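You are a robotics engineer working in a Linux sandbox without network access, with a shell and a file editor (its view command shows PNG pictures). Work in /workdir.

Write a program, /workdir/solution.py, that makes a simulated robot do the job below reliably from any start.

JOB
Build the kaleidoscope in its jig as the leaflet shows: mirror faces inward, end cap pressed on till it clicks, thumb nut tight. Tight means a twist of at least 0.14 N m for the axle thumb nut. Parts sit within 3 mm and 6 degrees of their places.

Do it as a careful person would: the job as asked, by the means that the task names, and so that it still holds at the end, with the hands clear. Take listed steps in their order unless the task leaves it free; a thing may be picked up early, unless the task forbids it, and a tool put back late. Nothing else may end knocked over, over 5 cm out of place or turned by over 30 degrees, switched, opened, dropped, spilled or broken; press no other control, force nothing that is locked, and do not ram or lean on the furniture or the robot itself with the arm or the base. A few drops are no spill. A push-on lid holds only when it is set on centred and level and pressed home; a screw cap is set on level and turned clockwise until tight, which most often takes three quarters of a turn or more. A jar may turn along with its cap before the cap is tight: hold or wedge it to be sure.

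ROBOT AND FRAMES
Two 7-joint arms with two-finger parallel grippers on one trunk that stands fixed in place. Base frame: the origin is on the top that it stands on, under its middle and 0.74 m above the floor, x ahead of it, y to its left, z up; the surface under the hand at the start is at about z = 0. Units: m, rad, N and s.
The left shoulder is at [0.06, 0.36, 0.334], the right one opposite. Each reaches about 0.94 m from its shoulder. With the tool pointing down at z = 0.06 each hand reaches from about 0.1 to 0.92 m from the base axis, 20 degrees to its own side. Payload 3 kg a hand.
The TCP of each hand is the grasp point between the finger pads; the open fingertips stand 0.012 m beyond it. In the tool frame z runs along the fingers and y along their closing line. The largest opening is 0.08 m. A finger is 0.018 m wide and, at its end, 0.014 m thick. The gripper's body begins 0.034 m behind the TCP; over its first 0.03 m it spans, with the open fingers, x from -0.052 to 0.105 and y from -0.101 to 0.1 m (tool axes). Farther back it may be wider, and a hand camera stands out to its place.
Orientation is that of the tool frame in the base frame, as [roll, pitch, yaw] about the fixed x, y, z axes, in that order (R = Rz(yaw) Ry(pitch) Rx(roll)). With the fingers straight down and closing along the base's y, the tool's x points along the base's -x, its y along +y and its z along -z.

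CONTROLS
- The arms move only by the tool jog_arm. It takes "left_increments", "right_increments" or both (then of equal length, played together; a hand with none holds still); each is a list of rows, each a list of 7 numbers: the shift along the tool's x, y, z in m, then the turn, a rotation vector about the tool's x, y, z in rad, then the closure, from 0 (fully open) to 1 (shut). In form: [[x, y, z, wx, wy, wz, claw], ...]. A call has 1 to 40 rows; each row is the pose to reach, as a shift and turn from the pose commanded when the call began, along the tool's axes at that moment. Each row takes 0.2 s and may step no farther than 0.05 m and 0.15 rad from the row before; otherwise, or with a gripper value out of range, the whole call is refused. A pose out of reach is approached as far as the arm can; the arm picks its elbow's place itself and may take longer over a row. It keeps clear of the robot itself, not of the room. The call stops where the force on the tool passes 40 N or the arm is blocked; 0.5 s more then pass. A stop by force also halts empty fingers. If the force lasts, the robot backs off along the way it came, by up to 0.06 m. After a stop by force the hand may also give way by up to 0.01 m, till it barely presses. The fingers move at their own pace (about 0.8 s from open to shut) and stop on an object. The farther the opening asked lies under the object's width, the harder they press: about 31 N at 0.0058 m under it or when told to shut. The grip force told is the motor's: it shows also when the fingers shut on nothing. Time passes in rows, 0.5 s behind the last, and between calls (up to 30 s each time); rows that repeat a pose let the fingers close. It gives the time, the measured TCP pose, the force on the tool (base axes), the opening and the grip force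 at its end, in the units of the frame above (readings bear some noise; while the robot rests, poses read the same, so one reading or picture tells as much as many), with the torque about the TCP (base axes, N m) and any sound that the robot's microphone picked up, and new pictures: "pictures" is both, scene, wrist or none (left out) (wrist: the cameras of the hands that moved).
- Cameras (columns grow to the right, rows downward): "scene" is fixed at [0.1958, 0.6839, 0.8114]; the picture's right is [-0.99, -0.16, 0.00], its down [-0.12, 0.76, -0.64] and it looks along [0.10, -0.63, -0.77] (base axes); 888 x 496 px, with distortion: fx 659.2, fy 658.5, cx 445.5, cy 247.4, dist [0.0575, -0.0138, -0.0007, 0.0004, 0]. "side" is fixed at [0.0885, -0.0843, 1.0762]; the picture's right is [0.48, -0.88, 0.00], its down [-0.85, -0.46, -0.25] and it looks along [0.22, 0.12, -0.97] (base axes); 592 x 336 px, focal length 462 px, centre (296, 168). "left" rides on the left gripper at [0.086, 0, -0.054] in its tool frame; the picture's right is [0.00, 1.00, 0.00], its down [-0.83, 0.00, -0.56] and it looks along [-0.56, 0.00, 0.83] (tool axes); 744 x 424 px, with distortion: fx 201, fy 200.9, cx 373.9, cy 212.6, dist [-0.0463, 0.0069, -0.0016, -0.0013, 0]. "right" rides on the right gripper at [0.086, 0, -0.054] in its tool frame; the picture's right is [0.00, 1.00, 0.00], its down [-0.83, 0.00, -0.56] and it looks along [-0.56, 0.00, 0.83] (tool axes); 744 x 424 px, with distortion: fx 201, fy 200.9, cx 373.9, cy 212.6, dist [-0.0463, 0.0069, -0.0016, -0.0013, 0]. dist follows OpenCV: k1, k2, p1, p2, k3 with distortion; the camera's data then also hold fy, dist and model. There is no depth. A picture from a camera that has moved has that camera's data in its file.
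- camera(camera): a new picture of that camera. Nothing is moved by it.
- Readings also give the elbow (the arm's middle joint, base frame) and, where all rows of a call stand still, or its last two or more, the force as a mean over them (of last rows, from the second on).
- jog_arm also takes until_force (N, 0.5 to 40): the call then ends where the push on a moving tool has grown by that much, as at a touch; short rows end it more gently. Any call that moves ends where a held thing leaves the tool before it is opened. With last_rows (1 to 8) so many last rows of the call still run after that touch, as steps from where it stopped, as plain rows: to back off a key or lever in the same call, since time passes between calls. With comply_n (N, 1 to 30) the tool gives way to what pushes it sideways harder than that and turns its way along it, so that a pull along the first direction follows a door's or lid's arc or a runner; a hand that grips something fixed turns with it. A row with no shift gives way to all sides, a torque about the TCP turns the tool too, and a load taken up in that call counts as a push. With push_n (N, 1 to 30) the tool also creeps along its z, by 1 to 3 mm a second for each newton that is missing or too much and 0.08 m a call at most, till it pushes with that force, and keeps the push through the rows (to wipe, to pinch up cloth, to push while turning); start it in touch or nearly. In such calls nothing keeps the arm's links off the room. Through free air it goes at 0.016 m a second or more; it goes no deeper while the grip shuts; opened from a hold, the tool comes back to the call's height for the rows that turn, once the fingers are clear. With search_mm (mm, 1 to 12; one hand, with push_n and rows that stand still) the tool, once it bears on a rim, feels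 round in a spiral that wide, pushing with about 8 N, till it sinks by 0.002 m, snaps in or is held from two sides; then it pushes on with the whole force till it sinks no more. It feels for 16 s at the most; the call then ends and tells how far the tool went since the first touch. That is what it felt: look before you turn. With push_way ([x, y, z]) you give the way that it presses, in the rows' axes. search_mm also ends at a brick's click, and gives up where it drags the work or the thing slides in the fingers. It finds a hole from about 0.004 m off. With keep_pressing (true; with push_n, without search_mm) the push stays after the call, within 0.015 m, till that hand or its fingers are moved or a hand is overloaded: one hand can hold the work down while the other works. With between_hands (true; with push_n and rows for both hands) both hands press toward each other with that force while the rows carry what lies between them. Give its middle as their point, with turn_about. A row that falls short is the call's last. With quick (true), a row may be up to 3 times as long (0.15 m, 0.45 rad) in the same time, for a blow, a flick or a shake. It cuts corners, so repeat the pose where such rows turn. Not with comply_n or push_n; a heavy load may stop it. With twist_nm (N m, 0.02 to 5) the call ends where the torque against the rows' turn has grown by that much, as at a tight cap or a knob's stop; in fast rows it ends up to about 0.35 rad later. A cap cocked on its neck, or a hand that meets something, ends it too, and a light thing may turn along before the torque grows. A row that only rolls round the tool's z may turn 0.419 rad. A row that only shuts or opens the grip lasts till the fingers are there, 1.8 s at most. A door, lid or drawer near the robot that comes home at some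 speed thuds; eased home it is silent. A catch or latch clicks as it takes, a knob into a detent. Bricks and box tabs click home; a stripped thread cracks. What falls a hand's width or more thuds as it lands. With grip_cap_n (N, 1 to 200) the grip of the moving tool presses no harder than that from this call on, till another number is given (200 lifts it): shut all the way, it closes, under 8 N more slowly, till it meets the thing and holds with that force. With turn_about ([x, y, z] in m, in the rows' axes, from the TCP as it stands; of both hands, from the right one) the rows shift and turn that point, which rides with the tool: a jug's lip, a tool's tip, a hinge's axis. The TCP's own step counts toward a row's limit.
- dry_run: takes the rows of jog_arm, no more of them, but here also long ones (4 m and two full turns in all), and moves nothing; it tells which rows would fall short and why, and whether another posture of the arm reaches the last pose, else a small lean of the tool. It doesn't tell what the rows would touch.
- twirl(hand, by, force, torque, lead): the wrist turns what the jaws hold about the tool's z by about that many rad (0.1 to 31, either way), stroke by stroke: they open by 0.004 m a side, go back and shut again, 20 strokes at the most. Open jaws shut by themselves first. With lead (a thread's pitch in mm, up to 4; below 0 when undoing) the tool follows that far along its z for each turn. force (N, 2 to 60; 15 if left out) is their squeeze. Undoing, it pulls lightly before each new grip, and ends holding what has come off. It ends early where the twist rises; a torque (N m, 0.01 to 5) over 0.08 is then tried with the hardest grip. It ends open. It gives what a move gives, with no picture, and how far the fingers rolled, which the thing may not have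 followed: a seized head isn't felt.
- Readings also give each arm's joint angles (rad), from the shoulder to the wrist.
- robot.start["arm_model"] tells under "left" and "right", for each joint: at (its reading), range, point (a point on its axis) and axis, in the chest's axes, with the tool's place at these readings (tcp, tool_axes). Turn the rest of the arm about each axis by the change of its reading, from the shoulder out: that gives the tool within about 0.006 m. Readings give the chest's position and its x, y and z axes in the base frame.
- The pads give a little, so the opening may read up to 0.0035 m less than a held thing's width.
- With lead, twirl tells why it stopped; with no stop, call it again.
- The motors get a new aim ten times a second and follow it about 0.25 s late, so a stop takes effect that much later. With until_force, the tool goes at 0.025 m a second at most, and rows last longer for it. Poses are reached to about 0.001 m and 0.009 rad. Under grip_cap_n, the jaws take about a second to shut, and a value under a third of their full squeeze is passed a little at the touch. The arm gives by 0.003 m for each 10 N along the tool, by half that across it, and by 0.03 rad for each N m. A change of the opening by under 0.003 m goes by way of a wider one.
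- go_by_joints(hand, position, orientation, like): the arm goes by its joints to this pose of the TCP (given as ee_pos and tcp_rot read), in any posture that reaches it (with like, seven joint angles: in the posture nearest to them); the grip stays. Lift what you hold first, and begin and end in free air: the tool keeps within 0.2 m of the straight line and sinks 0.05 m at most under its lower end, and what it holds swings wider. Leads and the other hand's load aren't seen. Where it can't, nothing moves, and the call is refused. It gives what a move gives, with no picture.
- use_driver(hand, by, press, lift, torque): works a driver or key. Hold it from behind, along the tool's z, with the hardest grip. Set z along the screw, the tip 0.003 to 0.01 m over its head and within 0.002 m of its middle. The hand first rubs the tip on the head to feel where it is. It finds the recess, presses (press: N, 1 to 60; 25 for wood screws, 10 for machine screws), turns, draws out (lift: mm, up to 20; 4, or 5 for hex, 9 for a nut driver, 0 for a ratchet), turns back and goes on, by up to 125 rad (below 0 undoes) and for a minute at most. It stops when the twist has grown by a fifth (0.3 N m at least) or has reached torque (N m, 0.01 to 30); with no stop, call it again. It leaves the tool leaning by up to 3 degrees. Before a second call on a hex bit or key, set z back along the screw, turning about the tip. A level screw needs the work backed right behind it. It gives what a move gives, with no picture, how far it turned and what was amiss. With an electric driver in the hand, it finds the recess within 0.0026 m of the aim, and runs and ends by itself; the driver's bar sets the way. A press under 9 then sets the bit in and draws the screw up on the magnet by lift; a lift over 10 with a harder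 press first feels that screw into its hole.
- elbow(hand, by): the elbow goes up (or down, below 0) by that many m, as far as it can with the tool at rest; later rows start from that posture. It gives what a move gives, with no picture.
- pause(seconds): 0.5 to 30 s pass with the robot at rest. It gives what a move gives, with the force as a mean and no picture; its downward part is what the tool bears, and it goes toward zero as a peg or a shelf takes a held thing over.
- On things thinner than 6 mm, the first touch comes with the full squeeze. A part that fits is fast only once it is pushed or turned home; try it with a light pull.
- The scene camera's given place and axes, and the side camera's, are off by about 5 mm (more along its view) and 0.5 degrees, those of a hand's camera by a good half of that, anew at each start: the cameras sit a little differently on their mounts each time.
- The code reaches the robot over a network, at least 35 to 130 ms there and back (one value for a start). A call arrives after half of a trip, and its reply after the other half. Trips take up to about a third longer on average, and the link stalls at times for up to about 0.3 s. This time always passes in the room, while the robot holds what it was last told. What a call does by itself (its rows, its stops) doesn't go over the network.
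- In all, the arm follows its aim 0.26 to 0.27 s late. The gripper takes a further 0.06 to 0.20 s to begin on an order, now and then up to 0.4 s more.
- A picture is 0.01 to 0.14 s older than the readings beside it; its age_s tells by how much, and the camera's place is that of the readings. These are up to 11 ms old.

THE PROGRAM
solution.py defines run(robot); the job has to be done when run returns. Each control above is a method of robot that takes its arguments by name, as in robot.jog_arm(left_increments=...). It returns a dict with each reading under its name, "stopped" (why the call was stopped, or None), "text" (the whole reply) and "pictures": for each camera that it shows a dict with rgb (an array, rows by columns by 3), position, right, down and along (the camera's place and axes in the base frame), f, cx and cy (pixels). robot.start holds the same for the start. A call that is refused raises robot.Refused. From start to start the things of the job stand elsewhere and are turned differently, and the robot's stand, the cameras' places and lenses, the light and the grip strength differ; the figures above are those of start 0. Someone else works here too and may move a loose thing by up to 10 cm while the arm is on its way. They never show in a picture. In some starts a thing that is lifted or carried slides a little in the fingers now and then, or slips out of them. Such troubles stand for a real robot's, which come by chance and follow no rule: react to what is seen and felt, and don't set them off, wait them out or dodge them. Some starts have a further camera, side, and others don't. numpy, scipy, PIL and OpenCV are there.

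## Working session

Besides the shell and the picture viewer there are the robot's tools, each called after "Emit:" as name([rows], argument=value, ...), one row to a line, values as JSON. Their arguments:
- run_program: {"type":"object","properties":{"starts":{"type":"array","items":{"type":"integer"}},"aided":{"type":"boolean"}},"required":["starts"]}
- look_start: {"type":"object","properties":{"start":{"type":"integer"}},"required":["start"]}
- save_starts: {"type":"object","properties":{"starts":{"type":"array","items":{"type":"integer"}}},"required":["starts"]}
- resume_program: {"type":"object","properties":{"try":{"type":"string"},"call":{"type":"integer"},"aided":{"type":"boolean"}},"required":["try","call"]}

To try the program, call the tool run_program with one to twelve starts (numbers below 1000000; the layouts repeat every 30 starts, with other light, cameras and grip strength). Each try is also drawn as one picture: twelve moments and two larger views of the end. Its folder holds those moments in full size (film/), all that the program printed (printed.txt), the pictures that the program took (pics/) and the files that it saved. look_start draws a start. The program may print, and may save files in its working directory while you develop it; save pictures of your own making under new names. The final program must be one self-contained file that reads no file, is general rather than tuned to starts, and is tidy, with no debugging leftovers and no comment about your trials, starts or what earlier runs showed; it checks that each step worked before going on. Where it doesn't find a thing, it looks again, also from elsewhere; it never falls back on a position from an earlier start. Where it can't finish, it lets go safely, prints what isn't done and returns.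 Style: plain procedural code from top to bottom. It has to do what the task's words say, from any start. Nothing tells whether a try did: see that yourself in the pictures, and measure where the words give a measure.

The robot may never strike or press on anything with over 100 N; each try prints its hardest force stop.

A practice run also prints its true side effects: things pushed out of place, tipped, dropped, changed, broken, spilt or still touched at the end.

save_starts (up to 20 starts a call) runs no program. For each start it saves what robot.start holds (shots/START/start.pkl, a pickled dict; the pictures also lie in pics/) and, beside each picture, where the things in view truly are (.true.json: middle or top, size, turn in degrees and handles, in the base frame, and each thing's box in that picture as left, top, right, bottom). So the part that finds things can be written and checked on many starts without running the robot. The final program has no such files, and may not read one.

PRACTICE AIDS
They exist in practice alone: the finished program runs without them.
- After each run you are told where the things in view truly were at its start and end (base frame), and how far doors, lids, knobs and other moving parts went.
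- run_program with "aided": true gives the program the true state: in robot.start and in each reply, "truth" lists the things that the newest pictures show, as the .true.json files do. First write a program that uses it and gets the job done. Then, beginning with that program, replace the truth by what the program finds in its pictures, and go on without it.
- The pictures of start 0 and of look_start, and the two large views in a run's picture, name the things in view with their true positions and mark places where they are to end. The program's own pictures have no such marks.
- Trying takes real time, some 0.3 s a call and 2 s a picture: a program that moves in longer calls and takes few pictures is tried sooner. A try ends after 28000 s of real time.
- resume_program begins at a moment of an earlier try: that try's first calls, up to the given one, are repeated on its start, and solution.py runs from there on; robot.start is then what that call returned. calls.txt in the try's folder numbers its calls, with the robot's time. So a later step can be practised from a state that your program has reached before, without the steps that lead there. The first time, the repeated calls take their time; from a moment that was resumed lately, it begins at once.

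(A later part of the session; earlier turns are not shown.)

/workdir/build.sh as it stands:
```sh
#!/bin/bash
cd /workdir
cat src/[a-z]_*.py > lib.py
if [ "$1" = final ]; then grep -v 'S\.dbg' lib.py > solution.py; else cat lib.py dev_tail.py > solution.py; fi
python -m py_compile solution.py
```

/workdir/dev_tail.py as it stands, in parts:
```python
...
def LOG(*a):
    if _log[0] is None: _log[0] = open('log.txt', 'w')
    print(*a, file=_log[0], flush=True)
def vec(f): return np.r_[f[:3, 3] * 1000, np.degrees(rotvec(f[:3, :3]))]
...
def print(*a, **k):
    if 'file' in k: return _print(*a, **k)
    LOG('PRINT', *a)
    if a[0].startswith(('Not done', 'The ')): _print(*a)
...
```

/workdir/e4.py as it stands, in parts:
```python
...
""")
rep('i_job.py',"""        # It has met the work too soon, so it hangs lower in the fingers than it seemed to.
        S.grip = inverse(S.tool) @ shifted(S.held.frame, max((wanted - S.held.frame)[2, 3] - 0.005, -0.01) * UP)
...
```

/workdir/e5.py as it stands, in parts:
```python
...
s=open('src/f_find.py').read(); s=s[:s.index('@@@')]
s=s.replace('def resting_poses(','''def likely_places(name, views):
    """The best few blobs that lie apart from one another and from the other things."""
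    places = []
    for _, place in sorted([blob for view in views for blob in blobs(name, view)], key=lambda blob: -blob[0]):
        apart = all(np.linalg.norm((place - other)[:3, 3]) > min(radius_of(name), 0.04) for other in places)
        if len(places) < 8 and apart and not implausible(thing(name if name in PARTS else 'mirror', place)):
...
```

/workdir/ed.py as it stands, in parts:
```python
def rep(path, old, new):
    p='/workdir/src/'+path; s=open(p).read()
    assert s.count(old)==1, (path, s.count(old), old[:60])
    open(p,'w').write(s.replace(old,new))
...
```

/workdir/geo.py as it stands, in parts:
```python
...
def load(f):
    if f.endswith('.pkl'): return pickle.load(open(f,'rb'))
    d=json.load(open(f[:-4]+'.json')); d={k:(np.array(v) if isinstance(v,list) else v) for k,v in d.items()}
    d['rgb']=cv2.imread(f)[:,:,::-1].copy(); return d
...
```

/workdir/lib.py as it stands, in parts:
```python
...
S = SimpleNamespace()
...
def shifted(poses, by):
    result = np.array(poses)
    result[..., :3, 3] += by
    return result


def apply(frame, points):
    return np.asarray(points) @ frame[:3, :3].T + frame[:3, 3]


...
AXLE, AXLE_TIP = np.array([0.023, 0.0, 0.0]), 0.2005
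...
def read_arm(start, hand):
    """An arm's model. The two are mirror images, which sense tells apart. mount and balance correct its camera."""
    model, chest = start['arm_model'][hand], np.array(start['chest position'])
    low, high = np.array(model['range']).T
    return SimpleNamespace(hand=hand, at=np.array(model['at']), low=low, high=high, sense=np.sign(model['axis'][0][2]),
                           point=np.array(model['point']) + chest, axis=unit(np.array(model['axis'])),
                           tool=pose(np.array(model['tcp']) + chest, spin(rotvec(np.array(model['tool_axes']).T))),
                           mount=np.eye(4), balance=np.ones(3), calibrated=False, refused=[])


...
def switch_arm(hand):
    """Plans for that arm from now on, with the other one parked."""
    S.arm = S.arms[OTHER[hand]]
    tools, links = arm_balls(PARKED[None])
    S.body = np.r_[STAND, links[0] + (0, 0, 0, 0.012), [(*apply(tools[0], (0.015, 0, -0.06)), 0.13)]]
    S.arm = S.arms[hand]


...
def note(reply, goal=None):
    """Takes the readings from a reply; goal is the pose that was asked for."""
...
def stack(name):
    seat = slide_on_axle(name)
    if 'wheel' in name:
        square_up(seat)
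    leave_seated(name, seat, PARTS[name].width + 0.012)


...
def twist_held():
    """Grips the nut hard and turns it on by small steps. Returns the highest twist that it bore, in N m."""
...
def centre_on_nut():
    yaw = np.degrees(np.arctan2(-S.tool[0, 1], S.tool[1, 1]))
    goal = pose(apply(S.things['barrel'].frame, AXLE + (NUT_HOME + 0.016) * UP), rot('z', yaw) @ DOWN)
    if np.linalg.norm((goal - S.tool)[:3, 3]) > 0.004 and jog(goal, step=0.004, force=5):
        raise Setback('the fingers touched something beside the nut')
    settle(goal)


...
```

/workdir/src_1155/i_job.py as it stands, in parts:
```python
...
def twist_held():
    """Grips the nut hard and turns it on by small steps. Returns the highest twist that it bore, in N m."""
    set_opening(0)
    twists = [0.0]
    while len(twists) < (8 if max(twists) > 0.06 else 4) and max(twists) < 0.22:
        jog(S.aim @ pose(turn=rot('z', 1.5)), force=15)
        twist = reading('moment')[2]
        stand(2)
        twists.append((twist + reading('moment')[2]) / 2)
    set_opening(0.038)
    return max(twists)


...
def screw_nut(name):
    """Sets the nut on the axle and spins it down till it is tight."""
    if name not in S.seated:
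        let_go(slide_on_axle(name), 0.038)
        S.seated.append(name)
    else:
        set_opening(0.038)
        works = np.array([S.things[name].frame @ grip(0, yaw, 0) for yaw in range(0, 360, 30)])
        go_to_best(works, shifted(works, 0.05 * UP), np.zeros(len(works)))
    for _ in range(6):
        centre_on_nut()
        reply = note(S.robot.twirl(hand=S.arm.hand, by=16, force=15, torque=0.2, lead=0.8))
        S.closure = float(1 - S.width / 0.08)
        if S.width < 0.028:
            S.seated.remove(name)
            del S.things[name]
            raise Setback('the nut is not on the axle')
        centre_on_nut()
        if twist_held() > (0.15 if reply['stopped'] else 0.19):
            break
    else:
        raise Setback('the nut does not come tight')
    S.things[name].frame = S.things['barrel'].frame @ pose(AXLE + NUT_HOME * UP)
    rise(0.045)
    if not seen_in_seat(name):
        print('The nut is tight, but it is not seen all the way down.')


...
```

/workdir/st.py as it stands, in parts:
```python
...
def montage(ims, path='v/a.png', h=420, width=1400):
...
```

```bash
cd /workdir; tail -75 runs/054_start133/calls.txt | awk '{printf "%s %s %s | ", $1,$2,$4} END{print ""}'; echo; ls runs/054_start133/pics | tail -24 | tr '\n' ' '; echo; cat runs/054_start133/printed.txt; echo; grep -v "^[0-9]* [0-9.]* s [a-z_]*$" runs/054_start136/calls.txt | head; tail -50 runs/054_start136/calls.txt | awk '{printf "%s %s %s | ", $1,$2,$4} END{print ""}'; grep -c . runs/054_start136/calls.txt; grep -H " twi" runs/052_*/log.txt | sed 's/\[[^]]*\] w/w/' | cut -c10-330
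```

```text
321 589.0 jog_arm | 322 590.8 jog_arm | 323 591.7 go_by_joints | 324 654.1 twirl | 325 655.0 go_by_joints | 326 657.2 jog_arm | 327 658.3 jog_arm | 328 659.4 jog_arm | 329 660.4 jog_arm | 330 661.5 jog_arm | 331 662.5 jog_arm | 332 663.6 jog_arm | 333 665.4 jog_arm | 334 666.3 go_by_joints | 335 733.4 twirl | 336 734.3 go_by_joints | 337 736.1 jog_arm | 338 737.2 jog_arm | 339 738.2 jog_arm | 340 739.3 jog_arm | 341 740.3 jog_arm | 342 741.4 jog_arm | 343 742.5 jog_arm | 344 744.3 jog_arm | 345 745.2 go_by_joints | 346 815.3 twirl | 347 816.2 go_by_joints | 348 818.0 jog_arm | 349 819.1 jog_arm | 350 820.1 jog_arm | 351 821.2 jog_arm | 352 822.3 jog_arm | 353 823.3 jog_arm | 354 824.4 jog_arm | 355 825.4 jog_arm | 356 826.5 jog_arm | 357 827.5 jog_arm | 358 828.6 jog_arm | 359 829.7 jog_arm | 360 830.7 jog_arm | 361 831.8 jog_arm | 362 832.8 jog_arm | 363 834.7 jog_arm | 364 835.5 go_by_joints | 365 906.6 twirl | 366 907.5 go_by_joints | 367 909.5 jog_arm | 368 910.6 jog_arm | 369 911.6 jog_arm | 370 912.7 jog_arm | 371 913.7 jog_arm | 372 914.9 jog_arm | 373 915.9 jog_arm | 374 917.0 jog_arm | 375 918.0 jog_arm | 376 919.1 jog_arm | 377 920.1 jog_arm | 378 921.2 jog_arm | 379 922.2 jog_arm | 380 923.3 jog_arm | 381 924.3 jog_arm | 382 926.4 jog_arm | 383 927.2 go_by_joints | 384 1008.2 twirl | 385 1009.1 go_by_joints | 386 1011.2 jog_arm | 387 1012.2 jog_arm | 388 1013.3 jog_arm | 389 1015.1 jog_arm | 390 1017.8 jog_arm | 391 1018.9 pause | 392 1019.0 camera | 393 1020.3 jog_arm | 394 1022.7 go_by_joints | 395 1024.8 go_by_joints | 

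296_right.json 296_right.png 303_right.json 303_right.png 306_right.json 306_right.png 310_right.json 310_right.png 319_right.json 319_right.png 326_right.json 326_right.png 331_right.json 331_right.png 337_right.json 337_right.png 340_right.json 340_right.png 344_right.json 344_right.png 353_right.json 353_right.png 444_right.json 444_right.png 
The kaleidoscope is built.

285 468.2 jog_arm | 286 469.3 pause | 287 469.3 camera | 288 471.3 jog_arm | 289 473.1 jog_arm | 290 476.6 jog_arm | 291 479.3 go_by_joints | 292 480.4 pause | 293 480.4 camera | 294 482.0 jog_arm | 295 482.8 go_by_joints | 296 483.6 go_by_joints | 297 484.4 go_by_joints | 298 486.2 jog_arm | 299 488.0 jog_arm | 300 488.8 go_by_joints | 301 553.8 twirl | 302 554.5 go_by_joints | 303 556.5 jog_arm | 304 557.5 jog_arm | 305 558.5 jog_arm | 306 559.4 jog_arm | 307 560.4 jog_arm | 308 561.4 jog_arm | 309 562.3 jog_arm | 310 564.1 jog_arm | 311 564.9 go_by_joints | 312 630.9 twirl | 313 631.7 go_by_joints | 314 633.4 jog_arm | 315 634.4 jog_arm | 316 635.4 jog_arm | 317 636.4 jog_arm | 318 637.3 jog_arm | 319 638.3 jog_arm | 320 639.2 jog_arm | 321 641.0 jog_arm | 322 641.8 go_by_joints | 323 721.3 twirl | 324 722.1 go_by_joints | 325 724.1 jog_arm | 326 725.1 jog_arm | 327 726.0 jog_arm | 328 727.8 jog_arm | 329 730.4 jog_arm | 330 731.4 pause | 331 731.5 camera | 332 732.7 jog_arm | 333 735.3 go_by_joints | 334 737.6 go_by_joints | 
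334
start121/log.txt:  298 twiL t559/1169 [392.6 -80.6 203.5] w38.1 F [0.1, 0.6, -0.2] 0.03 {'by': 16, 'force': 15, 'torque': 0.2, 'lead': 0.8} {'fingers rolled': 16.005, 'strokes': 7} 
start121/log.txt:  309 twiL t633/1339 [393.4 -79.6 202.4] w37.9 F [0.3, -0.2, 0.0] 0.01 {'by': 16, 'force': 15, 'torque': 0.2, 'lead': 0.8} {'fingers rolled': 16.005, 'strokes': 7} 
start121/log.txt:  320 twiL t714/1517 [392.3 -80.1 205.2] w37.4 F [-0.1, -0.3, -0.8] 0.0 {'by': 16, 'force': 15, 'torque': 0.2, 'lead': 0.8} {'fingers rolled': 16.005, 'strokes': 7} 
start122/log.txt:  323 twiL t632/1323 [393.2 -29.5 203.2] w38.4 F [-0.1, 1.0, -0.1] 0.03 {'by': 16, 'force': 15, 'torque': 0.2, 'lead': 0.8} {'head pan, tilt': [0.033, 1.133], 'fingers rolled': 16.005, 'strokes': 7} 
start122/log.txt:  334 twiL t705/1476 [392.9 -30.5 203.8] w38.7 F [0.1, 0.4, -0.3] 0.0 {'by': 16, 'force': 15, 'torque': 0.2, 'lead': 0.8} {'head pan, tilt': [0.033, 1.133], 'fingers rolled': 16.005, 'strokes': 7} 
start122/log.txt:  345 twiL t752/1590 [392.9 -29.4 205.1] w38.2 F [-0.1, 0.9, -0.5] -0.01 {'by': 16, 'force': 15, 'torque': 0.2, 'lead': 0.8} {'head pan, tilt': [0.033, 1.133], 'fingers rolled': 5.376, 'strokes': 5} STOP the twist at the wrist rose to the torque asked for
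start123/log.txt:  392 twiR t701/1435 [ 393.4 -130.4  202.6] w37.9 F [0.2, 0.1, 0.1] -0.01 {'by': 16, 'force': 15, 'torque': 0.2, 'lead': 0.8} {'fingers rolled': 16.005, 'strokes': 7} 
start123/log.txt:  403 twiR t774/1624 [ 393.  -130.2  203.7] w37.8 F [0.0, -0.7, -0.4] 0.0 {'by': 16, 'force': 15, 'torque': 0.2, 'lead': 0.8} {'fingers rolled': 16.005, 'strokes': 7} 
start123/log.txt:  414 twiR t854/1807 [ 394.6 -130.6  203.9] w37.7 F [0.6, -0.2, -0.1] 0.0 {'by': 16, 'force': 15, 'torque': 0.2, 'lead': 0.8} {'fingers rolled': 16.005, 'strokes': 7} 
start124/log.txt:  368 twiL t708/1453 [393.1  19.6 202.7] w37.8 F [0.1, 0.3, -0.7] 0.01 {'by': 16, 'force': 15, 'torque': 0.2, 'lead': 0.8} {'fingers rolled': 16.005, 'strokes': 7} 
start124/log.txt:  379 twiL t784/1633 [393.6  20.7 202.8] w37.9 F [0.5, 0.0, 0.7] 0.01 {'by': 16, 'force': 15, 'torque': 0.2, 'lead': 0.8} {'fingers rolled': 16.005, 'strokes': 7} 
start124/log.txt:  390 twiL t832/1740 [392.9  19.8 204.2] w38.3 F [0.0, -0.5, 0.3] 0.04 {'by': 16, 'force': 15, 'torque': 0.2, 'lead': 0.8} {'fingers rolled': 5.48, 'strokes': 5} STOP the twist at the wrist rose to the torque asked for
start125/log.txt:  306 twiR t581/1206 [ 343.4 -130.3  203.4] w38.2 F [-0.1, -0.1, 0.0] -0.01 {'by': 16, 'force': 15, 'torque': 0.2, 'lead': 0.8} {'fingers rolled': 16.005, 'strokes': 7} 
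start125/log.txt:  317 twiR t658/1382 [ 343.4 -130.4  202.5] w38.0 F [0.1, 0.0, -0.5] 0.02 {'by': 16, 'force': 15, 'torque': 0.2, 'lead': 0.8} {'fingers rolled': 16.005, 'strokes': 7} 
start125/log.txt:  328 twiR t717/1512 [ 342.4 -130.   204.8] w37.7 F [1.0, 1.1, 0.2] 0.0 {'by': 16, 'force': 15, 'torque': 0.2, 'lead': 0.8} {'fingers rolled': 5.306, 'strokes': 6} STOP the twist at the wrist rose to the torque asked for
start126/log.txt:  323 twiL t571/1210 [393.2 -80.3 203.2] w37.8 F [0.0, 0.5, 0.0] 0.02 {'by': 16, 'force': 15, 'torque': 0.2, 'lead': 0.8} {'fingers rolled': 16.005, 'strokes': 7} 
start126/log.txt:  334 twiL t645/1387 [393.  -79.8 203.8] w37.8 F [-0.1, 0.6, 0.0] 0.03 {'by': 16, 'force': 15, 'torque': 0.2, 'lead': 0.8} {'fingers rolled': 16.005, 'strokes': 7} 
start126/log.txt:  345 twiL t696/1509 [392.9 -80.2 205.3] w37.9 F [0.1, 0.6, 0.4] -0.02 {'by': 16, 'force': 15, 'torque': 0.2, 'lead': 0.8} {'fingers rolled': 7.976, 'strokes': 5} STOP the twist at the wrist rose to the torque asked for
start127/log.txt:  337 twiR t579/1249 [ 392.9 -130.7  202.1] w38.0 F [1.2, 0.1, -0.2] 0.0 {'by': 16, 'force': 15, 'torque': 0.2, 'lead': 0.8} {'fingers rolled': 16.005, 'strokes': 7} 
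start127/log.txt:  348 twiR t653/1428 [ 393.9 -130.7  202.6] w38.3 F [0.2, -0.6, -0.1] -0.04 {'by': 16, 'force': 15, 'torque': 0.2, 'lead': 0.8} {'fingers rolled': 16.005, 'strokes': 7} 
start127/log.txt:  359 twiR t740/1636 [ 392.9 -129.4  203.8] w37.8 F [0.9, 0.9, 0.3] 0.03 {'by': 16, 'force': 15, 'torque': 0.2, 'lead': 0.8} {'fingers rolled': 12.008, 'strokes': 9} STOP the twist at the wrist rose to the torque asked for
start128/log.txt:  328 twiR t613/1246 [393.9 -80.3 202.6] w38.1 F [0.1, -0.1, 0.5] -0.01 {'by': 16, 'force': 15, 'torque': 0.2, 'lead': 0.8} {'fingers rolled': 16.005, 'strokes': 7} 
start128/log.txt:  339 twiR t689/1422 [393.3 -80.8 203. ] w37.9 F [-0.7, 0.2, 1.1] 0.02 {'by': 16, 'force': 15, 'torque': 0.2, 'lead': 0.8} {'fingers rolled': 16.005, 'strokes': 7} 
start128/log.txt:  350 twiR t746/1556 [393.4 -79.7 205.2] w37.8 F [0.0, -0.1, -0.3] 0.0 {'by': 16, 'force': 15, 'torque': 0.2, 'lead': 0.8} {'fingers rolled': 5.463, 'strokes': 6} STOP the twist at the wrist rose to the torque asked for
start129/log.txt:  394 twiL t731/1436 [393.7 -79.5 202.3] w37.9 F [0.2, 0.0, -0.4] 0.0 {'by': 16, 'force': 15, 'torque': 0.2, 'lead': 0.8} {'fingers rolled': 16.005, 'strokes': 7} 
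start129/log.txt:  405 twiL t809/1626 [393.  -79.5 203. ] w37.8 F [0.0, -0.6, 0.0] -0.02 {'by': 16, 'force': 15, 'torque': 0.2, 'lead': 0.8} {'fingers rolled': 16.005, 'strokes': 7} 
start129/log.txt:  416 twiL t862/1744 [392.6 -79.6 203.9] w38.4 F [0.7, -0.2, -0.5] -0.02 {'by': 16, 'force': 15, 'torque': 0.2, 'lead': 0.8} {'fingers rolled': 7.54, 'strokes': 5} STOP the twist at the wrist rose to the torque asked for
start130/log.txt:  290 twiL t546/1180 [341.9  19.2 203.2] w38.0 F [-0.2, -0.2, 0.8] -0.02 {'by': 16, 'force': 15, 'torque': 0.2, 'lead': 0.8} {'fingers rolled': 16.005, 'strokes': 7} 
start130/log.txt:  301 twiL t620/1354 [342.7  19.3 202. ] w38.1 F [0.0, -0.6, 0.1] 0.0 {'by': 16, 'force': 15, 'torque': 0.2, 'lead': 0.8} {'fingers rolled': 16.005, 'strokes': 7} 
start130/log.txt:  312 twiL t691/1527 [342.3  20.8 203. ] w37.9 F [-0.4, -0.3, -0.3] 0.02 {'by': 16, 'force': 15, 'torque': 0.2, 'lead': 0.8} {'fingers rolled': 10.838, 'strokes': 8} STOP the twist at the wrist rose to the torque asked for
start131/log.txt:  356 twiL t697/1408 [343.1  69.7 203.1] w38.0 F [-0.8, -0.8, 0.7] 0.0 {'by': 16, 'force': 15, 'torque': 0.2, 'lead': 0.8} {'fingers rolled': 16.005, 'strokes': 7} 
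start131/log.txt:  367 twiL t772/1593 [343.1  69.7 203. ] w37.8 F [0.3, -0.3, 0.5] -0.03 {'by': 16, 'force': 15, 'torque': 0.2, 'lead': 0.8} {'fingers rolled': 16.005, 'strokes': 7} 
start131/log.txt:  378 twiL t820/1705 [343.   69.8 203.8] w38.1 F [0.7, -0.7, -0.7] 0.02 {'by': 16, 'force': 15, 'torque': 0.2, 'lead': 0.8} {'fingers rolled': 5.131, 'strokes': 5} STOP the twist at the wrist rose to the torque asked for
start132/log.txt:  341 twiL t632/1353 [393.4 -79.3 203.6] w37.8 F [0.7, -0.3, 0.0] 0.01 {'by': 16, 'force': 15, 'torque': 0.2, 'lead': 0.8} {'fingers rolled': 16.005, 'strokes': 7} 
start132/log.txt:  352 twiL t708/1534 [392.9 -80.4 202.7] w38.1 F [0.0, -0.3, -0.1] -0.01 {'by': 16, 'force': 15, 'torque': 0.2, 'lead': 0.8} {'fingers rolled': 16.005, 'strokes': 7} 
start132/log.txt:  363 twiL t788/1714 [392.3 -80.6 205.6] w37.7 F [0.3, 0.4, -0.4] -0.02 {'by': 16, 'force': 15, 'torque': 0.2, 'lead': 0.8} {'fingers rolled': 16.005, 'strokes': 7} 
```

View /workdir/runs/054_start133/film.png

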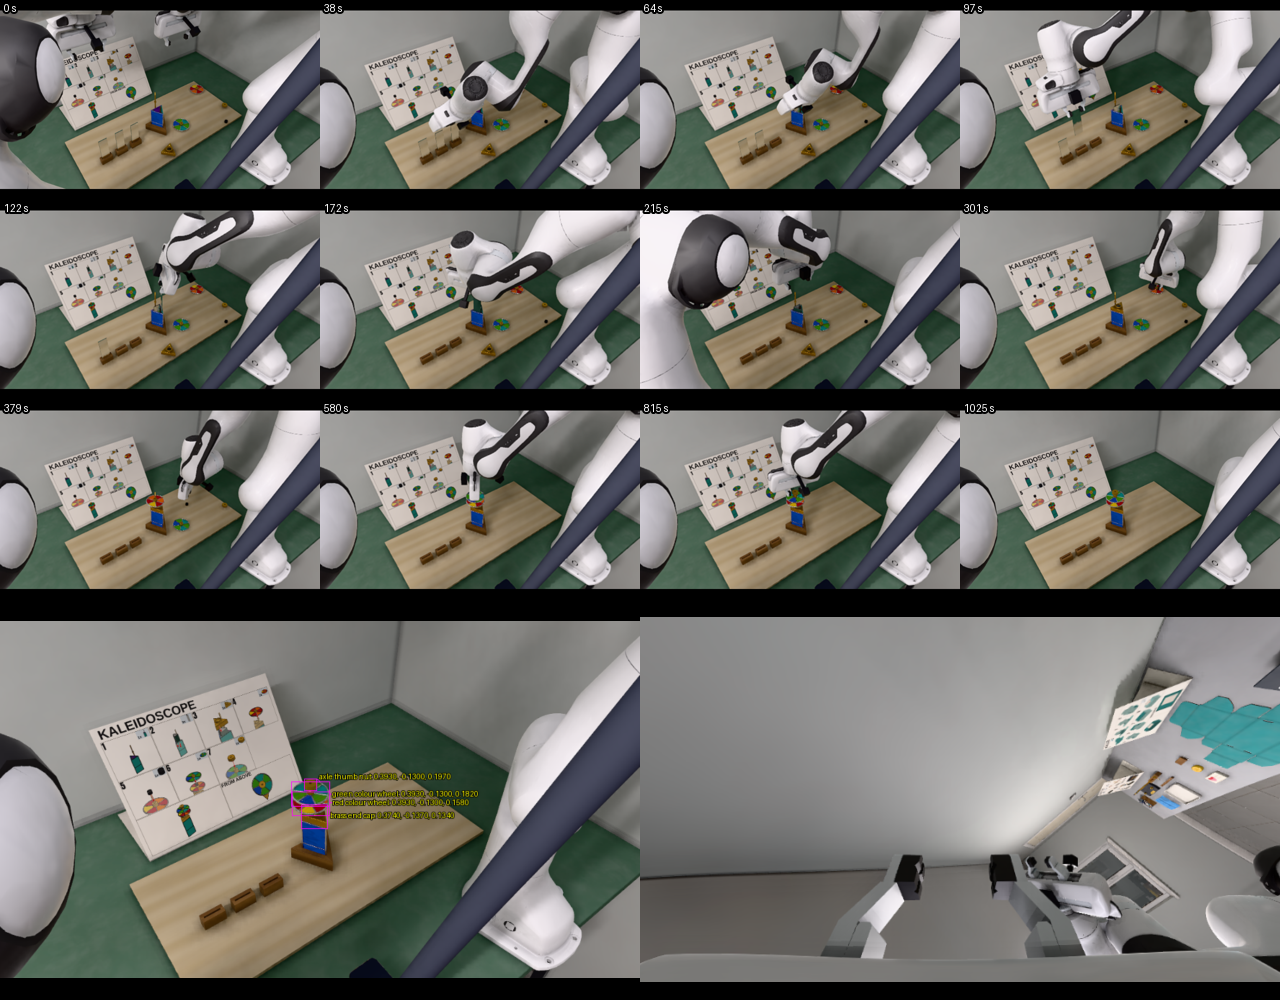

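```bash
cd /workdir; cat runs/054_start133/pics/444_right.json | tr -d ' \n' | cut -c1-700; echo; python - <<'E'
import cv2,numpy as np,json
from st import *
ims=[]
for n in (319,326,331,353,444):
    d=json.load(open(f'runs/054_start133/pics/{n}_right.json')); im=cv2.imread(f'runs/054_start133/pics/{n}_right.png')
    A=np.array([d['right'],d['down'],d['along']]); 
    g=np.linspace(-.05,.05,400); P=np.stack(np.broadcast_arrays(.393-g[:,None],-.13-g[None,:],0.179),-1).reshape(-1,3)
    px=cv2.projectPoints((P-d['position'])@A.T,np.zeros(3),np.zeros(3),np.array([[d['f'],0,d['cx']],[0,d['fy'],d['cy']],[0,0,1]]),np.array(d['dist'],float))[0].reshape(400,400,2).astype(np.float32)
    o=cv2.remap(im,px[...,0],px[...,1],cv2.INTER_CUBIC); cv2.line(o,(0,200),(400,200),(255,0,255),1); cv2.putText(o,str(n),(5,20),0,.7,(255,255,255),2); ims.append(o)
montage(ims,h=280)
E
grep -h "jog[LR].*until_force': 15" -A1 runs/052_start121/log.txt | sed 's/\[[^]]*\] w/w/' | cut -c1-100 | tail -12
```

```text
{"position":[0.3143,-0.1669,0.3048],"right":[-0.4353,0.9002,-0.0007],"down":[0.7426,0.3595,0.565],"along":[0.5089,0.2454,-0.8251],"f":201.0,"cx":373.9,"cy":212.6,"fy":200.9,"dist":[-0.0463,0.0069,-0.0016,-0.0013,0],"model":"radial","age_s":0.088}

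  305 jogL t567/1189 [392.8 -80.7 205.7] w24.1 F [0.4, -0.7, 0.5] 0.02 {'until_force': 15}  
  306 jogL t568/1192 [392.8 -80.7 205.7] w24.1 F [-0.2, -0.2, 0.0] 0.05   
--
  312 jogL t636/1349 [393.4 -79.8 205.8] w23.7 F [0.3, 0.3, -0.4] -0.02 {'until_force': 15}  
  313 jogL t637/1351 [393.4 -79.8 205.8] w23.7 F [1.2, 0.7, 0.8] 0.01   
  314 jogL t638/1354 [393.5 -79.7 205.8] w23.7 F [0.2, 0.3, 0.2] -0.01 {'until_force': 15}  
  315 jogL t639/1356 [393.4 -79.7 205.8] w23.7 F [0.5, 0.3, -0.4] -0.01   
  316 jogL t640/1359 [393.5 -79.7 205.7] w23.7 F [0.0, 0.3, 3.1] 0.05 {'until_force': 15}  
  317 jogL t642/1361 [393.6 -79.7 205.7] w23.7 F [0.2, 1.2, 2.8] 0.01   
--
  323 jogL t717/1527 [393.1 -80.  205.1] w24.4 F [-0.1, 0.3, -0.5] 0.22 {'until_force': 15}  
  324 jogL t718/1530 [393.1 -80.  205.1] w24.4 F [0.1, -0.2, -0.6] 0.22   
```

View /workdir/v/a.png

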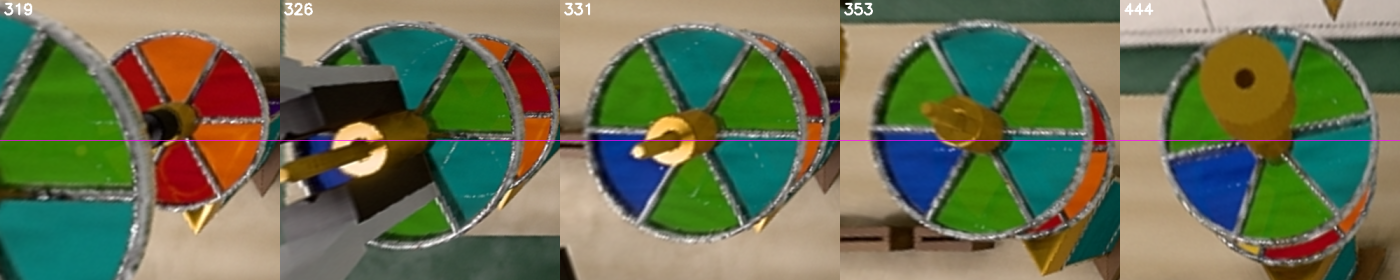

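```bash
cd /workdir; ./build.sh; cat > x_nut.py <<'E'
_cfg = json.load(open('/workdir/dev.json'))
def truth(tag):
    r = S.robot.camera(camera='scene')
    LOG('TRUTH', tag, [(t['name'][:5], t['centre'], t['yaw'], t['tilt']) for t in r.get('truth') or [] if t['centre'][2] > .15])
def _run(robot):
    st = pickle.load(open('/workdir/runs/052_start123/state_nut.pkl', 'rb'))[0]
    vars(S).update(st); S.robot = robot; switch_arm('right'); note(robot.start); S.closure = float(1 - S.width / 0.08)
    LOG(vec(S.tool), vec(S.things['barrel'].frame))
    d = (S.tool[:3, 3] - apply(S.things['barrel'].frame, AXLE)) * (1, 1, 0)
    S.things['barrel'].frame = shifted(S.things['barrel'].frame, d)
    truth('start')
    for k in range(3):
        if k: centre_on_nut()
        reply = note(S.robot.twirl(hand=S.arm.hand, by=16, force=15, torque=0.2, lead=0.8))
        LOG(reply['text'][:600])
        S.closure = float(1 - S.width / 0.08)
        truth('twirl')
        centre_on_nut()
        t = twist_held(); LOG('TW', t)
        truth('held')
        if t > (0.15 if reply['stopped'] else 0.19): break
E
echo '{"exp":"x_nut.py"}' > dev.json
```

```text
(no output)
```

Emit:
resume_program(try="054_start133", call=345, aided=true)

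```text
start 133: the program ran to its end; ended at 987 s after 51 calls; force stops 0; side effects: none; picture: runs/055_start133/film.png
truly, at the start (base frame, m): mirror strip middle [0.349, 0.0, 0.077], turned -90.0 degrees; mirror strip middle [0.349, 0.065, 0.077], turned -90.0 degrees; mirror strip middle [0.349, 0.13, 0.077], turned -90.0 degrees; red colour wheel middle [0.47, -0.451, 0.019], turned 137.0 degrees; green colour wheel middle [0.323, -0.221, 0.019], turned -169.0 degrees; black spacer middle [0.218, -0.396, 0.017], turned 125.0 degrees; brass end cap middle [0.232, -0.089, 0.024], turned -77.0 degrees; axle thumb nut middle [0.294, -0.469, 0.019], turned 34.0 degrees; kaleidoscope barrel middle [0.367, -0.13, 0.106], turned -90.0 degrees; kaleidoscope leaflet middle [0.68, -0.035, 0.133], turned -88.0 degrees; kaleidoscope work board middle [0.37, -0.13, 0.021], turned -90.0 degrees
truly, at the end (base frame, m): mirror strip middle [0.381, -0.13, 0.076], turned -90.0 degrees; mirror strip middle [0.363, -0.141, 0.076], turned 149.0 degrees; mirror strip middle [0.363, -0.12, 0.076], turned 29.0 degrees; red colour wheel middle [0.393, -0.131, 0.158], turned -77.0 degrees; green colour wheel middle [0.393, -0.13, 0.182], turned -78.0 degrees; black spacer middle [0.393, -0.131, 0.17], turned 159.0 degrees; brass end cap middle [0.374, -0.137, 0.134], turned 30.0 degrees; axle thumb nut middle [0.393, -0.13, 0.197], turned -167.0 degrees; kaleidoscope barrel middle [0.367, -0.13, 0.106], turned -91.0 degrees; kaleidoscope work board middle [0.37, -0.13, 0.021], turned -90.0 degrees; kaleidoscope leaflet middle [0.68, -0.035, 0.133], turned -88.0 degrees
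```

```bash
cd /workdir; sed 's/\] \[[^]]*\] w/] w/' runs/055_start133/log.txt | cut -c1-330 | grep -v "^left_\|^right_\|^chest"
```

```text
[ 392.7  -130.3   205.      9.22 -179.64   -0.13] [ 370.09 -129.79    0.      0.      0.     -0.07]
  1 PIC 1 drift 0
TRUTH start [('red c', [0.393, -0.13, 0.158], -88.0, 0), ('green', [0.393, -0.13, 0.182], -89.0, 0), ('black', [0.393, -0.13, 0.17], 148.0, 0), ('axle ', [0.393, -0.13, 0.197], -163.0, 0)]
  2 twiR t809/1204 [ 392.7 -130.3  203.2] w37.4 F [-0.4, -1.3, 0.2] -0.04 {'by': 16, 'force': 15, 'torque': 0.2, 'lead': 0.8} {'fingers rolled': 16.005, 'strokes': 6} 
t: 808.9
  3 PIC 2 drift 0
TRUTH twirl [('red c', [0.393, -0.13, 0.158], -84.0, 0), ('green', [0.393, -0.13, 0.182], -85.0, 0), ('black', [0.393, -0.13, 0.17], 153.0, 0), ('axle ', [0.393, -0.13, 0.197], -165.0, 0)]
  4 go_R t810/1207 [ 392.9 -130.2  205.2] w37.4 F [-0.1, 0.6, -0.3] 0.01   
  5 jogR t812/1211 [ 392.9 -130.2  205.1] w24.4 F [0.5, -0.2, -0.4] 0.01   
  6 jogR t813/1214 [ 392.8 -130.2  205.1] w24.4 F [0.5, -0.8, -0.2] 0.14 {'until_force': 15}  
  7 jogR t814/1216 [ 392.8 -130.2  205.1] w24.4 F [-0.4, 0.2, 0.0] 0.14   
  8 jogR t815/1219 [ 392.8 -130.2  205. ] w24.4 F [0.4, -0.5, 0.3] 0.14 {'until_force': 15}  
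  9 jogR t816/1221 [ 392.8 -130.2  205. ] w24.4 F [0.5, -0.6, -0.3] 0.16   
  10 jogR t817/1223 [ 392.7 -130.2  205. ] w24.4 F [-0.5, 1.1, 0.0] 0.14 {'until_force': 15}  
  11 jogR t818/1225 [ 392.7 -130.2  205. ] w24.4 F [-0.5, -0.2, -0.7] 0.13   
  12 jogR t819/1228 [ 392.7 -130.2  205. ] w24.4 F [-0.4, -0.1, 0.6] 0.11 {'until_force': 15}  
  13 jogR t820/1230 [ 392.7 -130.2  205. ] w24.4 F [-0.2, 0.6, -0.6] 0.09   
  14 jogR t822/1232 [ 392.7 -130.2  205. ] w24.4 F [0.4, 0.4, 0.0] 0.11 {'until_force': 15}  
  15 jogR t822/1234 [ 392.7 -130.2  205. ] w24.4 F [0.1, 0.2, -0.1] 0.05   
  16 jogR t824/1236 [ 392.8 -130.2  205. ] w24.4 F [0.1, 0.1, 0.2] 0.1 {'until_force': 15}  
  17 jogR t825/1239 [ 392.7 -130.2  205. ] w24.4 F [-0.1, 0.0, 0.1] 0.06   
  18 jogR t826/1241 [ 392.7 -130.1  205. ] w24.3 F [0.0, 0.4, 0.2] 0.05 {'until_force': 15}  
  19 jogR t827/1243 [ 392.7 -130.1  205. ] w24.3 F [0.3, -0.2, 0.4] 0.07   
  20 jogR t829/1246 [ 392.7 -130.2  205. ] w38.3 F [0.0, 0.7, -0.2] 0.01   
TW 0.15000000000000002
  21 PIC 3 drift 0
TRUTH held [('red c', [0.393, -0.13, 0.158], -84.0, 0), ('green', [0.393, -0.13, 0.182], -85.0, 0), ('black', [0.393, -0.13, 0.17], 153.0, 0), ('axle ', [0.393, -0.13, 0.197], -165.0, 0)]
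  22 go_R t830/1248 [ 392.7 -130.2  205. ] w38.3 F [0.3, -0.7, 0.5] -0.05   
  23 twiR t893/1373 [ 393.3 -130.   203.7] w38.5 F [0.3, 0.7, 0.2] 0.01 {'by': 16, 'force': 15, 'torque': 0.2, 'lead': 0.8} {'fingers rolled': 13.963, 'strokes': 5} 
t: 892.8
  24 PIC 4 drift 0
TRUTH twirl [('red c', [0.393, -0.13, 0.158], -80.0, 0), ('green', [0.393, -0.13, 0.182], -81.0, 0), ('black', [0.393, -0.13, 0.17], 156.0, 0), ('axle ', [0.393, -0.13, 0.197], -167.0, 0)]
  25 go_R t894/1377 [ 392.8 -130.7  205.8] w38.5 F [-0.5, 0.1, -0.4] -0.01   
  26 jogR t896/1380 [ 392.9 -130.7  205.7] w24.3 F [0.1, 0.1, 0.3] -0.02   
  27 jogR t897/1383 [ 393.  -130.3  205.7] w24.3 F [0.1, -0.5, 3.3] 0.13 {'until_force': 15}  
  28 jogR t898/1385 [ 393.  -130.4  205.7] w24.3 F [0.4, -1.3, 3.2] 0.12   
  29 jogR t899/1388 [ 393.3 -130.4  205.6] w24.3 F [-1.5, 0.0, 3.2] 0.13 {'until_force': 15}  
  30 jogR t900/1390 [ 393.3 -130.4  205.6] w24.3 F [-0.3, 0.1, 2.9] 0.13   
  31 jogR t901/1392 [ 393.  -129.9  205.3] w24.3 F [1.3, -1.3, 2.3] 0.13 {'until_force': 15}  
  32 jogR t902/1394 [ 393.2 -130.1  205.2] w24.3 F [0.0, -0.4, 4.1] 0.08   
  33 jogR t903/1397 [ 392.9 -129.6  205.3] w24.3 F [1.3, -1.3, 3.8] 0.07 {'until_force': 15}  
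  34 jogR t904/1399 [ 392.9 -129.6  205.3] w24.3 F [2.9, -0.2, 2.7] 0.11   
  35 jogR t905/1401 [ 392.8 -130.   205.3] w24.3 F [1.6, -0.2, 0.1] 0.11 {'until_force': 15}  
  36 jogR t906/1404 [ 392.8 -130.   205.3] w24.3 F [1.5, -0.5, -0.2] 0.13   
  37 jogR t907/1406 [ 392.9 -130.   205.2] w24.3 F [0.7, -0.1, 0.3] 0.11 {'until_force': 15}  
  38 jogR t908/1409 [ 393.  -130.   205.2] w24.3 F [0.5, 0.1, 0.6] 0.1   
  39 jogR t909/1411 [ 393.1 -130.   205.2] w24.3 F [1.9, -0.6, 0.2] 0.07 {'until_force': 15}  
  40 jogR t910/1414 [ 393.1 -130.   205.2] w24.3 F [0.0, -0.3, 0.3] 0.07   
  41 jogR t912/1416 [ 392.2 -129.4  205.6] w38.2 F [0.4, -0.4, 0.1] 0.0   
TW 0.13
  42 PIC 5 drift 0
TRUTH held [('red c', [0.393, -0.13, 0.158], -80.0, 0), ('green', [0.393, -0.13, 0.182], -81.0, 0), ('black', [0.393, -0.13, 0.17], 156.0, 0), ('axle ', [0.393, -0.13, 0.197], -167.0, 0)]
  43 go_R t913/1419 [ 393.  -130.3  205.4] w38.2 F [0.5, 0.3, -0.8] 0.0   
  44 twiR t980/1550 [ 392.8 -130.5  203.8] w39.0 F [-0.6, 0.2, -0.2] -0.02 {'by': 16, 'force': 15, 'torque': 0.2, 'lead': 0.8} {'fingers rolled': 9.058, 'strokes': 7} STOP the twist at the wrist rose to the torque asked for
t: 979.6
  45 PIC 6 drift 0
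TRUTH twirl [('red c', [0.392, -0.131, 0.158], -76.0, 0), ('green', [0.392, -0.131, 0.182], -77.0, 0), ('black', [0.392, -0.131, 0.17], 160.0, 0), ('axle ', [0.392, -0.13, 0.197], -166.0, 0)]
  46 go_R t981/1553 [ 393.  -130.5  205.1] w39.0 F [-0.5, 0.0, 0.3] 0.02   
  47 jogR t982/1557 [ 393.  -130.5  205.1] w23.7 F [0.3, 0.7, 0.6] 0.01   
  48 jogR t984/1560 [ 393.  -130.5  205.1] w23.7 F [0.5, 0.4, 0.4] 0.25 {'until_force': 15}  
  49 jogR t985/1563 [ 393.  -130.5  205.1] w23.7 F [-0.2, -0.1, -0.3] 0.22   
  50 jogR t986/1566 [ 393.  -130.5  205.1] w37.9 F [-0.1, 0.3, 0.0] 0.01   
TW 0.235
  51 PIC 7 drift 0
TRUTH held [('red c', [0.393, -0.131, 0.158], -77.0, 0), ('green', [0.393, -0.13, 0.182], -78.0, 0), ('black', [0.393, -0.131, 0.17], 159.0, 0), ('axle ', [0.393, -0.13, 0.197], -167.0, 0)]
END real 1567 cpu 2
```

```bash
cd /workdir; echo '{}' > dev.json; cat > e_tmp.py <<'E'
from ed import *
rep('i_job.py', '''    """Grips the nut hard and turns it on by small steps. Returns the highest twist that it bore, in N m."""''',
'''    """Grips the nut hard and turns it on by small steps. Returns the highest twist that it bore, in N m.

    The pads slide over the corners of its rim, so one that resists is turned until they must have come onto its flats.
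    """''')
rep('i_job.py', "(8 if max(twists) > 0.06 else 4)", "(24 if max(twists) > 0.07 else 4)")
rep('i_job.py', """    for _ in range(6):
        centre_on_nut()
        reply = note(S.robot.twirl(hand=S.arm.hand, by=16, force=15, torque=0.2, lead=0.8))
""", """    # Fingers that slide round a seated nut make the wheels creep, so the last turns are short and firm.
    for turn, squeeze in [(16, 15)] * 2 + [(4, 25)] * 14:
        centre_on_nut()
        reply = note(S.robot.twirl(hand=S.arm.hand, by=turn, force=squeeze, torque=0.2, lead=0.8))
""")
E
python e_tmp.py; ./build.sh; grep -n -B6 "STOP" runs/050_start100/log.txt runs/050_start102/log.txt | grep -B6 "STOP" | awk '/STOP/ && !/touch/ && !/twist/{for(i=1;i<=5;i++)print b[(NR-6+i)%6]; print; print "--"} {b[NR%6]=$0}' | sed 's/  */ /g' | cut -c10-260 | head -40; grep -h " twi" runs/052_*/log.txt | sed 's/.*\] \[\([^]]*\)\] w.*/\1/' | awk '{printf "%s ", $NF} END{print ""}'; python - <<'E'
import pickle;s=pickle.load(open('shots/0/start.pkl','rb'));print(s['arm_model']['left']['range'])
E
```

```text
start100/log.txt-411- find cap False 0.28 6 
start100/log.txt-412- 332 jogL t733/1693 [421. 63.2 57.3] [ 0.16 0.39 0.45 2.47 -0.49 0.36 -2.59] w27.6 F [-0.7, -0.1, 0.9] 0.01 {'until_force': 4} 
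start100/log.txt-413- 334 PIC 74 drift [0.1 0. 0.1]
start100/log.txt-414- fit red wheel 0.95 175 moved [0.1 0.16 0. 0. 0. 0. ] at [421.99 63.36 12. ] 
start100/log.txt-415- 335 jogL t736/1700 [422.6 63. 29.2] [ 0.22 0.47 0.37 2.44 -0.57 0.31 -2.52] w27.6 F [0.6, -0.4, 1.0] -0.02 {'until_force': 4} 
start100/log.txt:416: 336 jogL t737/1704 [422.5 63.1 29.5] [ 0.21 0.47 0.38 2.44 -0.57 0.31 -2.52] w14.9 F [-0.5, 0.4, 1.5] -0.02 {'stops so far': '1, the hardest at 40 N'} STOP stopped in row 1 (left hand): the force on the tool passed its limit at 4

start100/log.txt-932- find green wheel False 0.36 8 
start100/log.txt-933- find nut True 0.94 8 (array([252.36, 1.96, 12.1 ]), 0)
start100/log.txt-934- effort nut grips_for left 5.09
start100/log.txt-935- effort nut grips_for right 5.52
start100/log.txt-936- 683 jogL t1713/3616 [322.4 -23.9 216.9] [ 0.92 0.21 0.17 2.08 -0.3 1.4 -0.34] w37.0 F [0.0, 0.3, 0.5] 0.02 {'stops so far': '1, the hardest at 40 N'} 
start100/log.txt:937: 684 go_L t1715/3620 [291.2 -19.3 182.3] [ 0.92 0.12 0.21 2.31 -0.35 1.11 -0.41] w37.0 F [-0.4, 0.7, -0.5] 0.02 {'stops so far': '2, the hardest at 44 N', 'stopped (left hand)': 'the force on the tool passed its limit at 44 N (the

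start100/log.txt-1020- 738 PIC 166 drift [ 0. 0. -0.1]
start100/log.txt-1021- fit nut 0.76 97 moved [ 0.24 -0.21 0. -0. -0. 0. ] at [ 357.95 -181.12 85.9 ] 
start100/log.txt-1022- fit nut 0.76 97 moved [ 0.47 -0.36 0.07 -0.01 0.32 0. ] at [ 357.72 -181.27 85.83] 
start100/log.txt-1023- fit nut 0.77 97 moved [ 0.53 -0.39 0.09 0.04 0.32 0. ] at [ 357.66 -181.3 85.81] 
start100/log.txt-1024- 739 go_R t1830/3849 [ 362.2 -177.4 84.1] [ 0.43 0.24 0.11 2.48 -0.02 0.99 -2.07] w23.4 F [0.3, -0.5, -0.9] 0.01 {'stops so far': '2, the hardest at 44 N'} 
start100/log.txt:1025: 740 go_R t1832/3854 [ 364.2 -176.8 81.4] [ 0.41 0.32 0.13 2.38 -0.03 1.13 -1. ] w0.1 F [0.5, -0.2, 0.7] 0.02 {'stops so far': '2, the hardest at 44 N', 'stopped (right hand)': 'the held thing left the tool; the commanded pose is

start100/log.txt-1073- 769 jogR t1888/3944 [ 345.8 -212.7 28.1] [ 0.29 0.3 0.15 2.64 -0. 0.64 -3.05] w37.0 F [0.0, -0.1, 0.8] 0.02 {'until_force': 4} {'stops so far': '2, the hardest at 44 N'} 
start100/log.txt-1074- 770 jogR t1890/3949 [ 345.8 -212.7 28.2] [ 0.29 0.3 0.15 2.64 -0. 0.64 -3.05] w23.7 F [0.1, -0.5, -0.2] 0.0 {'stops so far': '2, the hardest at 44 N'} 
start100/log.txt-1075- 771 jogR t1893/3956 [ 345.2 -214.4 88.1] [ 0.27 0.1 0.18 2.68 0.04 0.81 -3.07] w0.2 F [-0.3, 0.0, 0.6] -0.04 {'until_force': 10} {'stops so far': '2, the hardest at 44 N'} 
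start100/log.txt-1076-PRINT nut: the part has slipped out of the fingers
start100/log.txt-1077-> get_clear
start100/log.txt:1078: 772 jogR t1894/3957 [ 345.2 -214.5 88. ] [ 0.27 0.1 0.18 2.68 0.04 0.81 -3.07] w0.2 F [0.4, -0.7, -0.2] 0.01 {'stops so far': '2, the hardest at 44 N'} STOP stopped in row 2 (right hand): the held thing left the tool

start102/log.txt-1400- best_pose 0.74 tilt 1
start102/log.txt-1401- find cap False 0.47 2 
start102/log.txt-1402- 977 jogR t1932/3641 [335.5 -11.1 66.5] [ 0.12 0.37 0.67 2.54 -0.66 0.36 -3.19] w28.2 F [0.4, 0.6, -0.2] 0.0 {'until_force': 4} 
start102/log.txt-1403- 979 PIC 174 drift [0. 0.1 0. ]
start102/log.txt-1404- fit green wheel 0.69 215 moved [-0.04 0.36 0.08 0.43 0.42 -0. ] at [334.93 -10.4 20.47] 
start102/log.txt:1405: 980 jogR t1936/3648 [334.6 -11.3 38.5] [ 0.2 0.45 0.56 2.5 -0.77 0.33 -3.1 ] w28.2 F [0.3, 0.4, 0.1] 0.0 {'until_force': 4} {'stops so far': '1, the hardest at 40 N'} STOP stopped in row 7 (right hand): the force on the tool pas

-0.52 -0.82 -1.16 -1.15 -1.52 -0.09 -0.2 0.15 0.52 -0.56 -0.95 -0.27 -0.19 0.16 -0.33 -0.68 -1.01 -1.78 -0.2 0.16 -1.29 -0.95 -0.58 -1.19 -0.72 -1.08 -1.44 -0.68 -1.07 -2.59 -0.98 -1.32 -0.73 -1.38 -1.68 -2.05 
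[[-2.86234, 2.86234], [-1.72788, 1.72788], [-2.86234, 2.86234], [0.10472, 3.03687], [-2.86234, 2.86234], [-0.57596, 3.12414], [-3.64774, 2.07694]]
```

```bash
cd /workdir; for s in 136 143 135; do echo == $s; awk '{printf "%s:%.0f%s ", $1,$2,substr($4,1,1)} END{print ""}' runs/054_start$s/calls.txt | cut -c1-10 ; done; python - <<'E'
import json,glob
for s in (143,):
    for f in sorted(glob.glob(f'runs/054_start{s}/pics/*_right.json'))[8:22]:
        d=json.load(open(f)); print(f[-14:],d['position'],d['along'])
E
sed -n 50,95p runs/054_start143/calls.txt | awk '{printf "%s %s %s | ", $1,$2,$4} END{print ""}'
```

```text
== 136
1:3g 2:5g 
== 143
1:2g 2:4g 
== 135
1:3g 2:4g 
035_right.json [0.3432, 0.1498, 0.2563] [-0.0536, -0.0001, -0.9986]
047_right.json [0.3807, 0.02, 0.3498] [-0.0755, -0.0029, -0.9971]
062_right.json [0.3998, 0.2146, 0.2181] [-0.8106, 0.0002, -0.5857]
065_right.json [0.3987, 0.2148, 0.1874] [-0.8061, 0.002, -0.5917]
078_right.json [0.2643, -0.0764, 0.2827] [0.4085, 0.6996, -0.5862]
094_right.json [0.2638, -0.0762, 0.2819] [0.4146, 0.6959, -0.5864]
101_right.json [0.2633, -0.0782, 0.2795] [0.4106, 0.7139, -0.5672]
119_right.json [0.4, 0.279, 0.2179] [-0.8121, 0.0032, -0.5836]
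122_right.json [0.3985, 0.28, 0.1867] [-0.8032, 0.0009, -0.5957]
133_right.json [0.2644, 0.1166, 0.281] [0.4022, -0.7055, -0.5836]
139_right.json [0.2645, 0.1174, 0.2749] [0.3976, -0.7089, -0.5825]
147_right.json [0.2638, 0.1169, 0.2744] [0.4025, -0.7068, -0.5817]
156_right.json [0.2635, 0.1195, 0.2751] [0.4032, -0.7055, -0.5829]
178_right.json [0.2955, 0.0806, 0.1728] [-0.3916, -0.1226, -0.912]
50 77.3 jog_arm | 51 78.3 pause | 52 78.4 camera | 53 80.4 jog_arm | 54 82.2 jog_arm | 55 85.4 jog_arm | 56 87.9 go_by_joints | 57 89.8 go_by_joints | 58 90.8 go_by_joints | 59 91.8 go_by_joints | 60 92.8 go_by_joints | 61 93.8 pause | 62 93.9 camera | 63 95.3 jog_arm | 64 96.1 go_by_joints | 65 96.8 go_by_joints | 66 97.6 go_by_joints | 67 100.6 jog_arm | 68 105.0 jog_arm | 69 106.2 jog_arm | 70 111.0 jog_arm | 71 112.3 go_by_joints | 72 113.1 go_by_joints | 73 114.1 go_by_joints | 74 115.1 pause | 75 115.2 camera | 76 116.5 jog_arm | 77 117.3 go_by_joints | 78 118.9 jog_arm | 79 120.3 jog_arm | 80 121.3 pause | 81 121.4 camera | 82 122.6 jog_arm | 83 123.4 go_by_joints | 84 124.2 go_by_joints | 85 124.9 go_by_joints | 86 128.1 jog_arm | 87 133.2 jog_arm | 88 134.2 jog_arm | 89 135.9 jog_arm | 90 138.5 jog_arm | 91 140.3 jog_arm | 92 141.6 go_by_joints | 93 143.5 go_by_joints | 94 145.4 go_by_joints | 95 146.5 pause | 
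```

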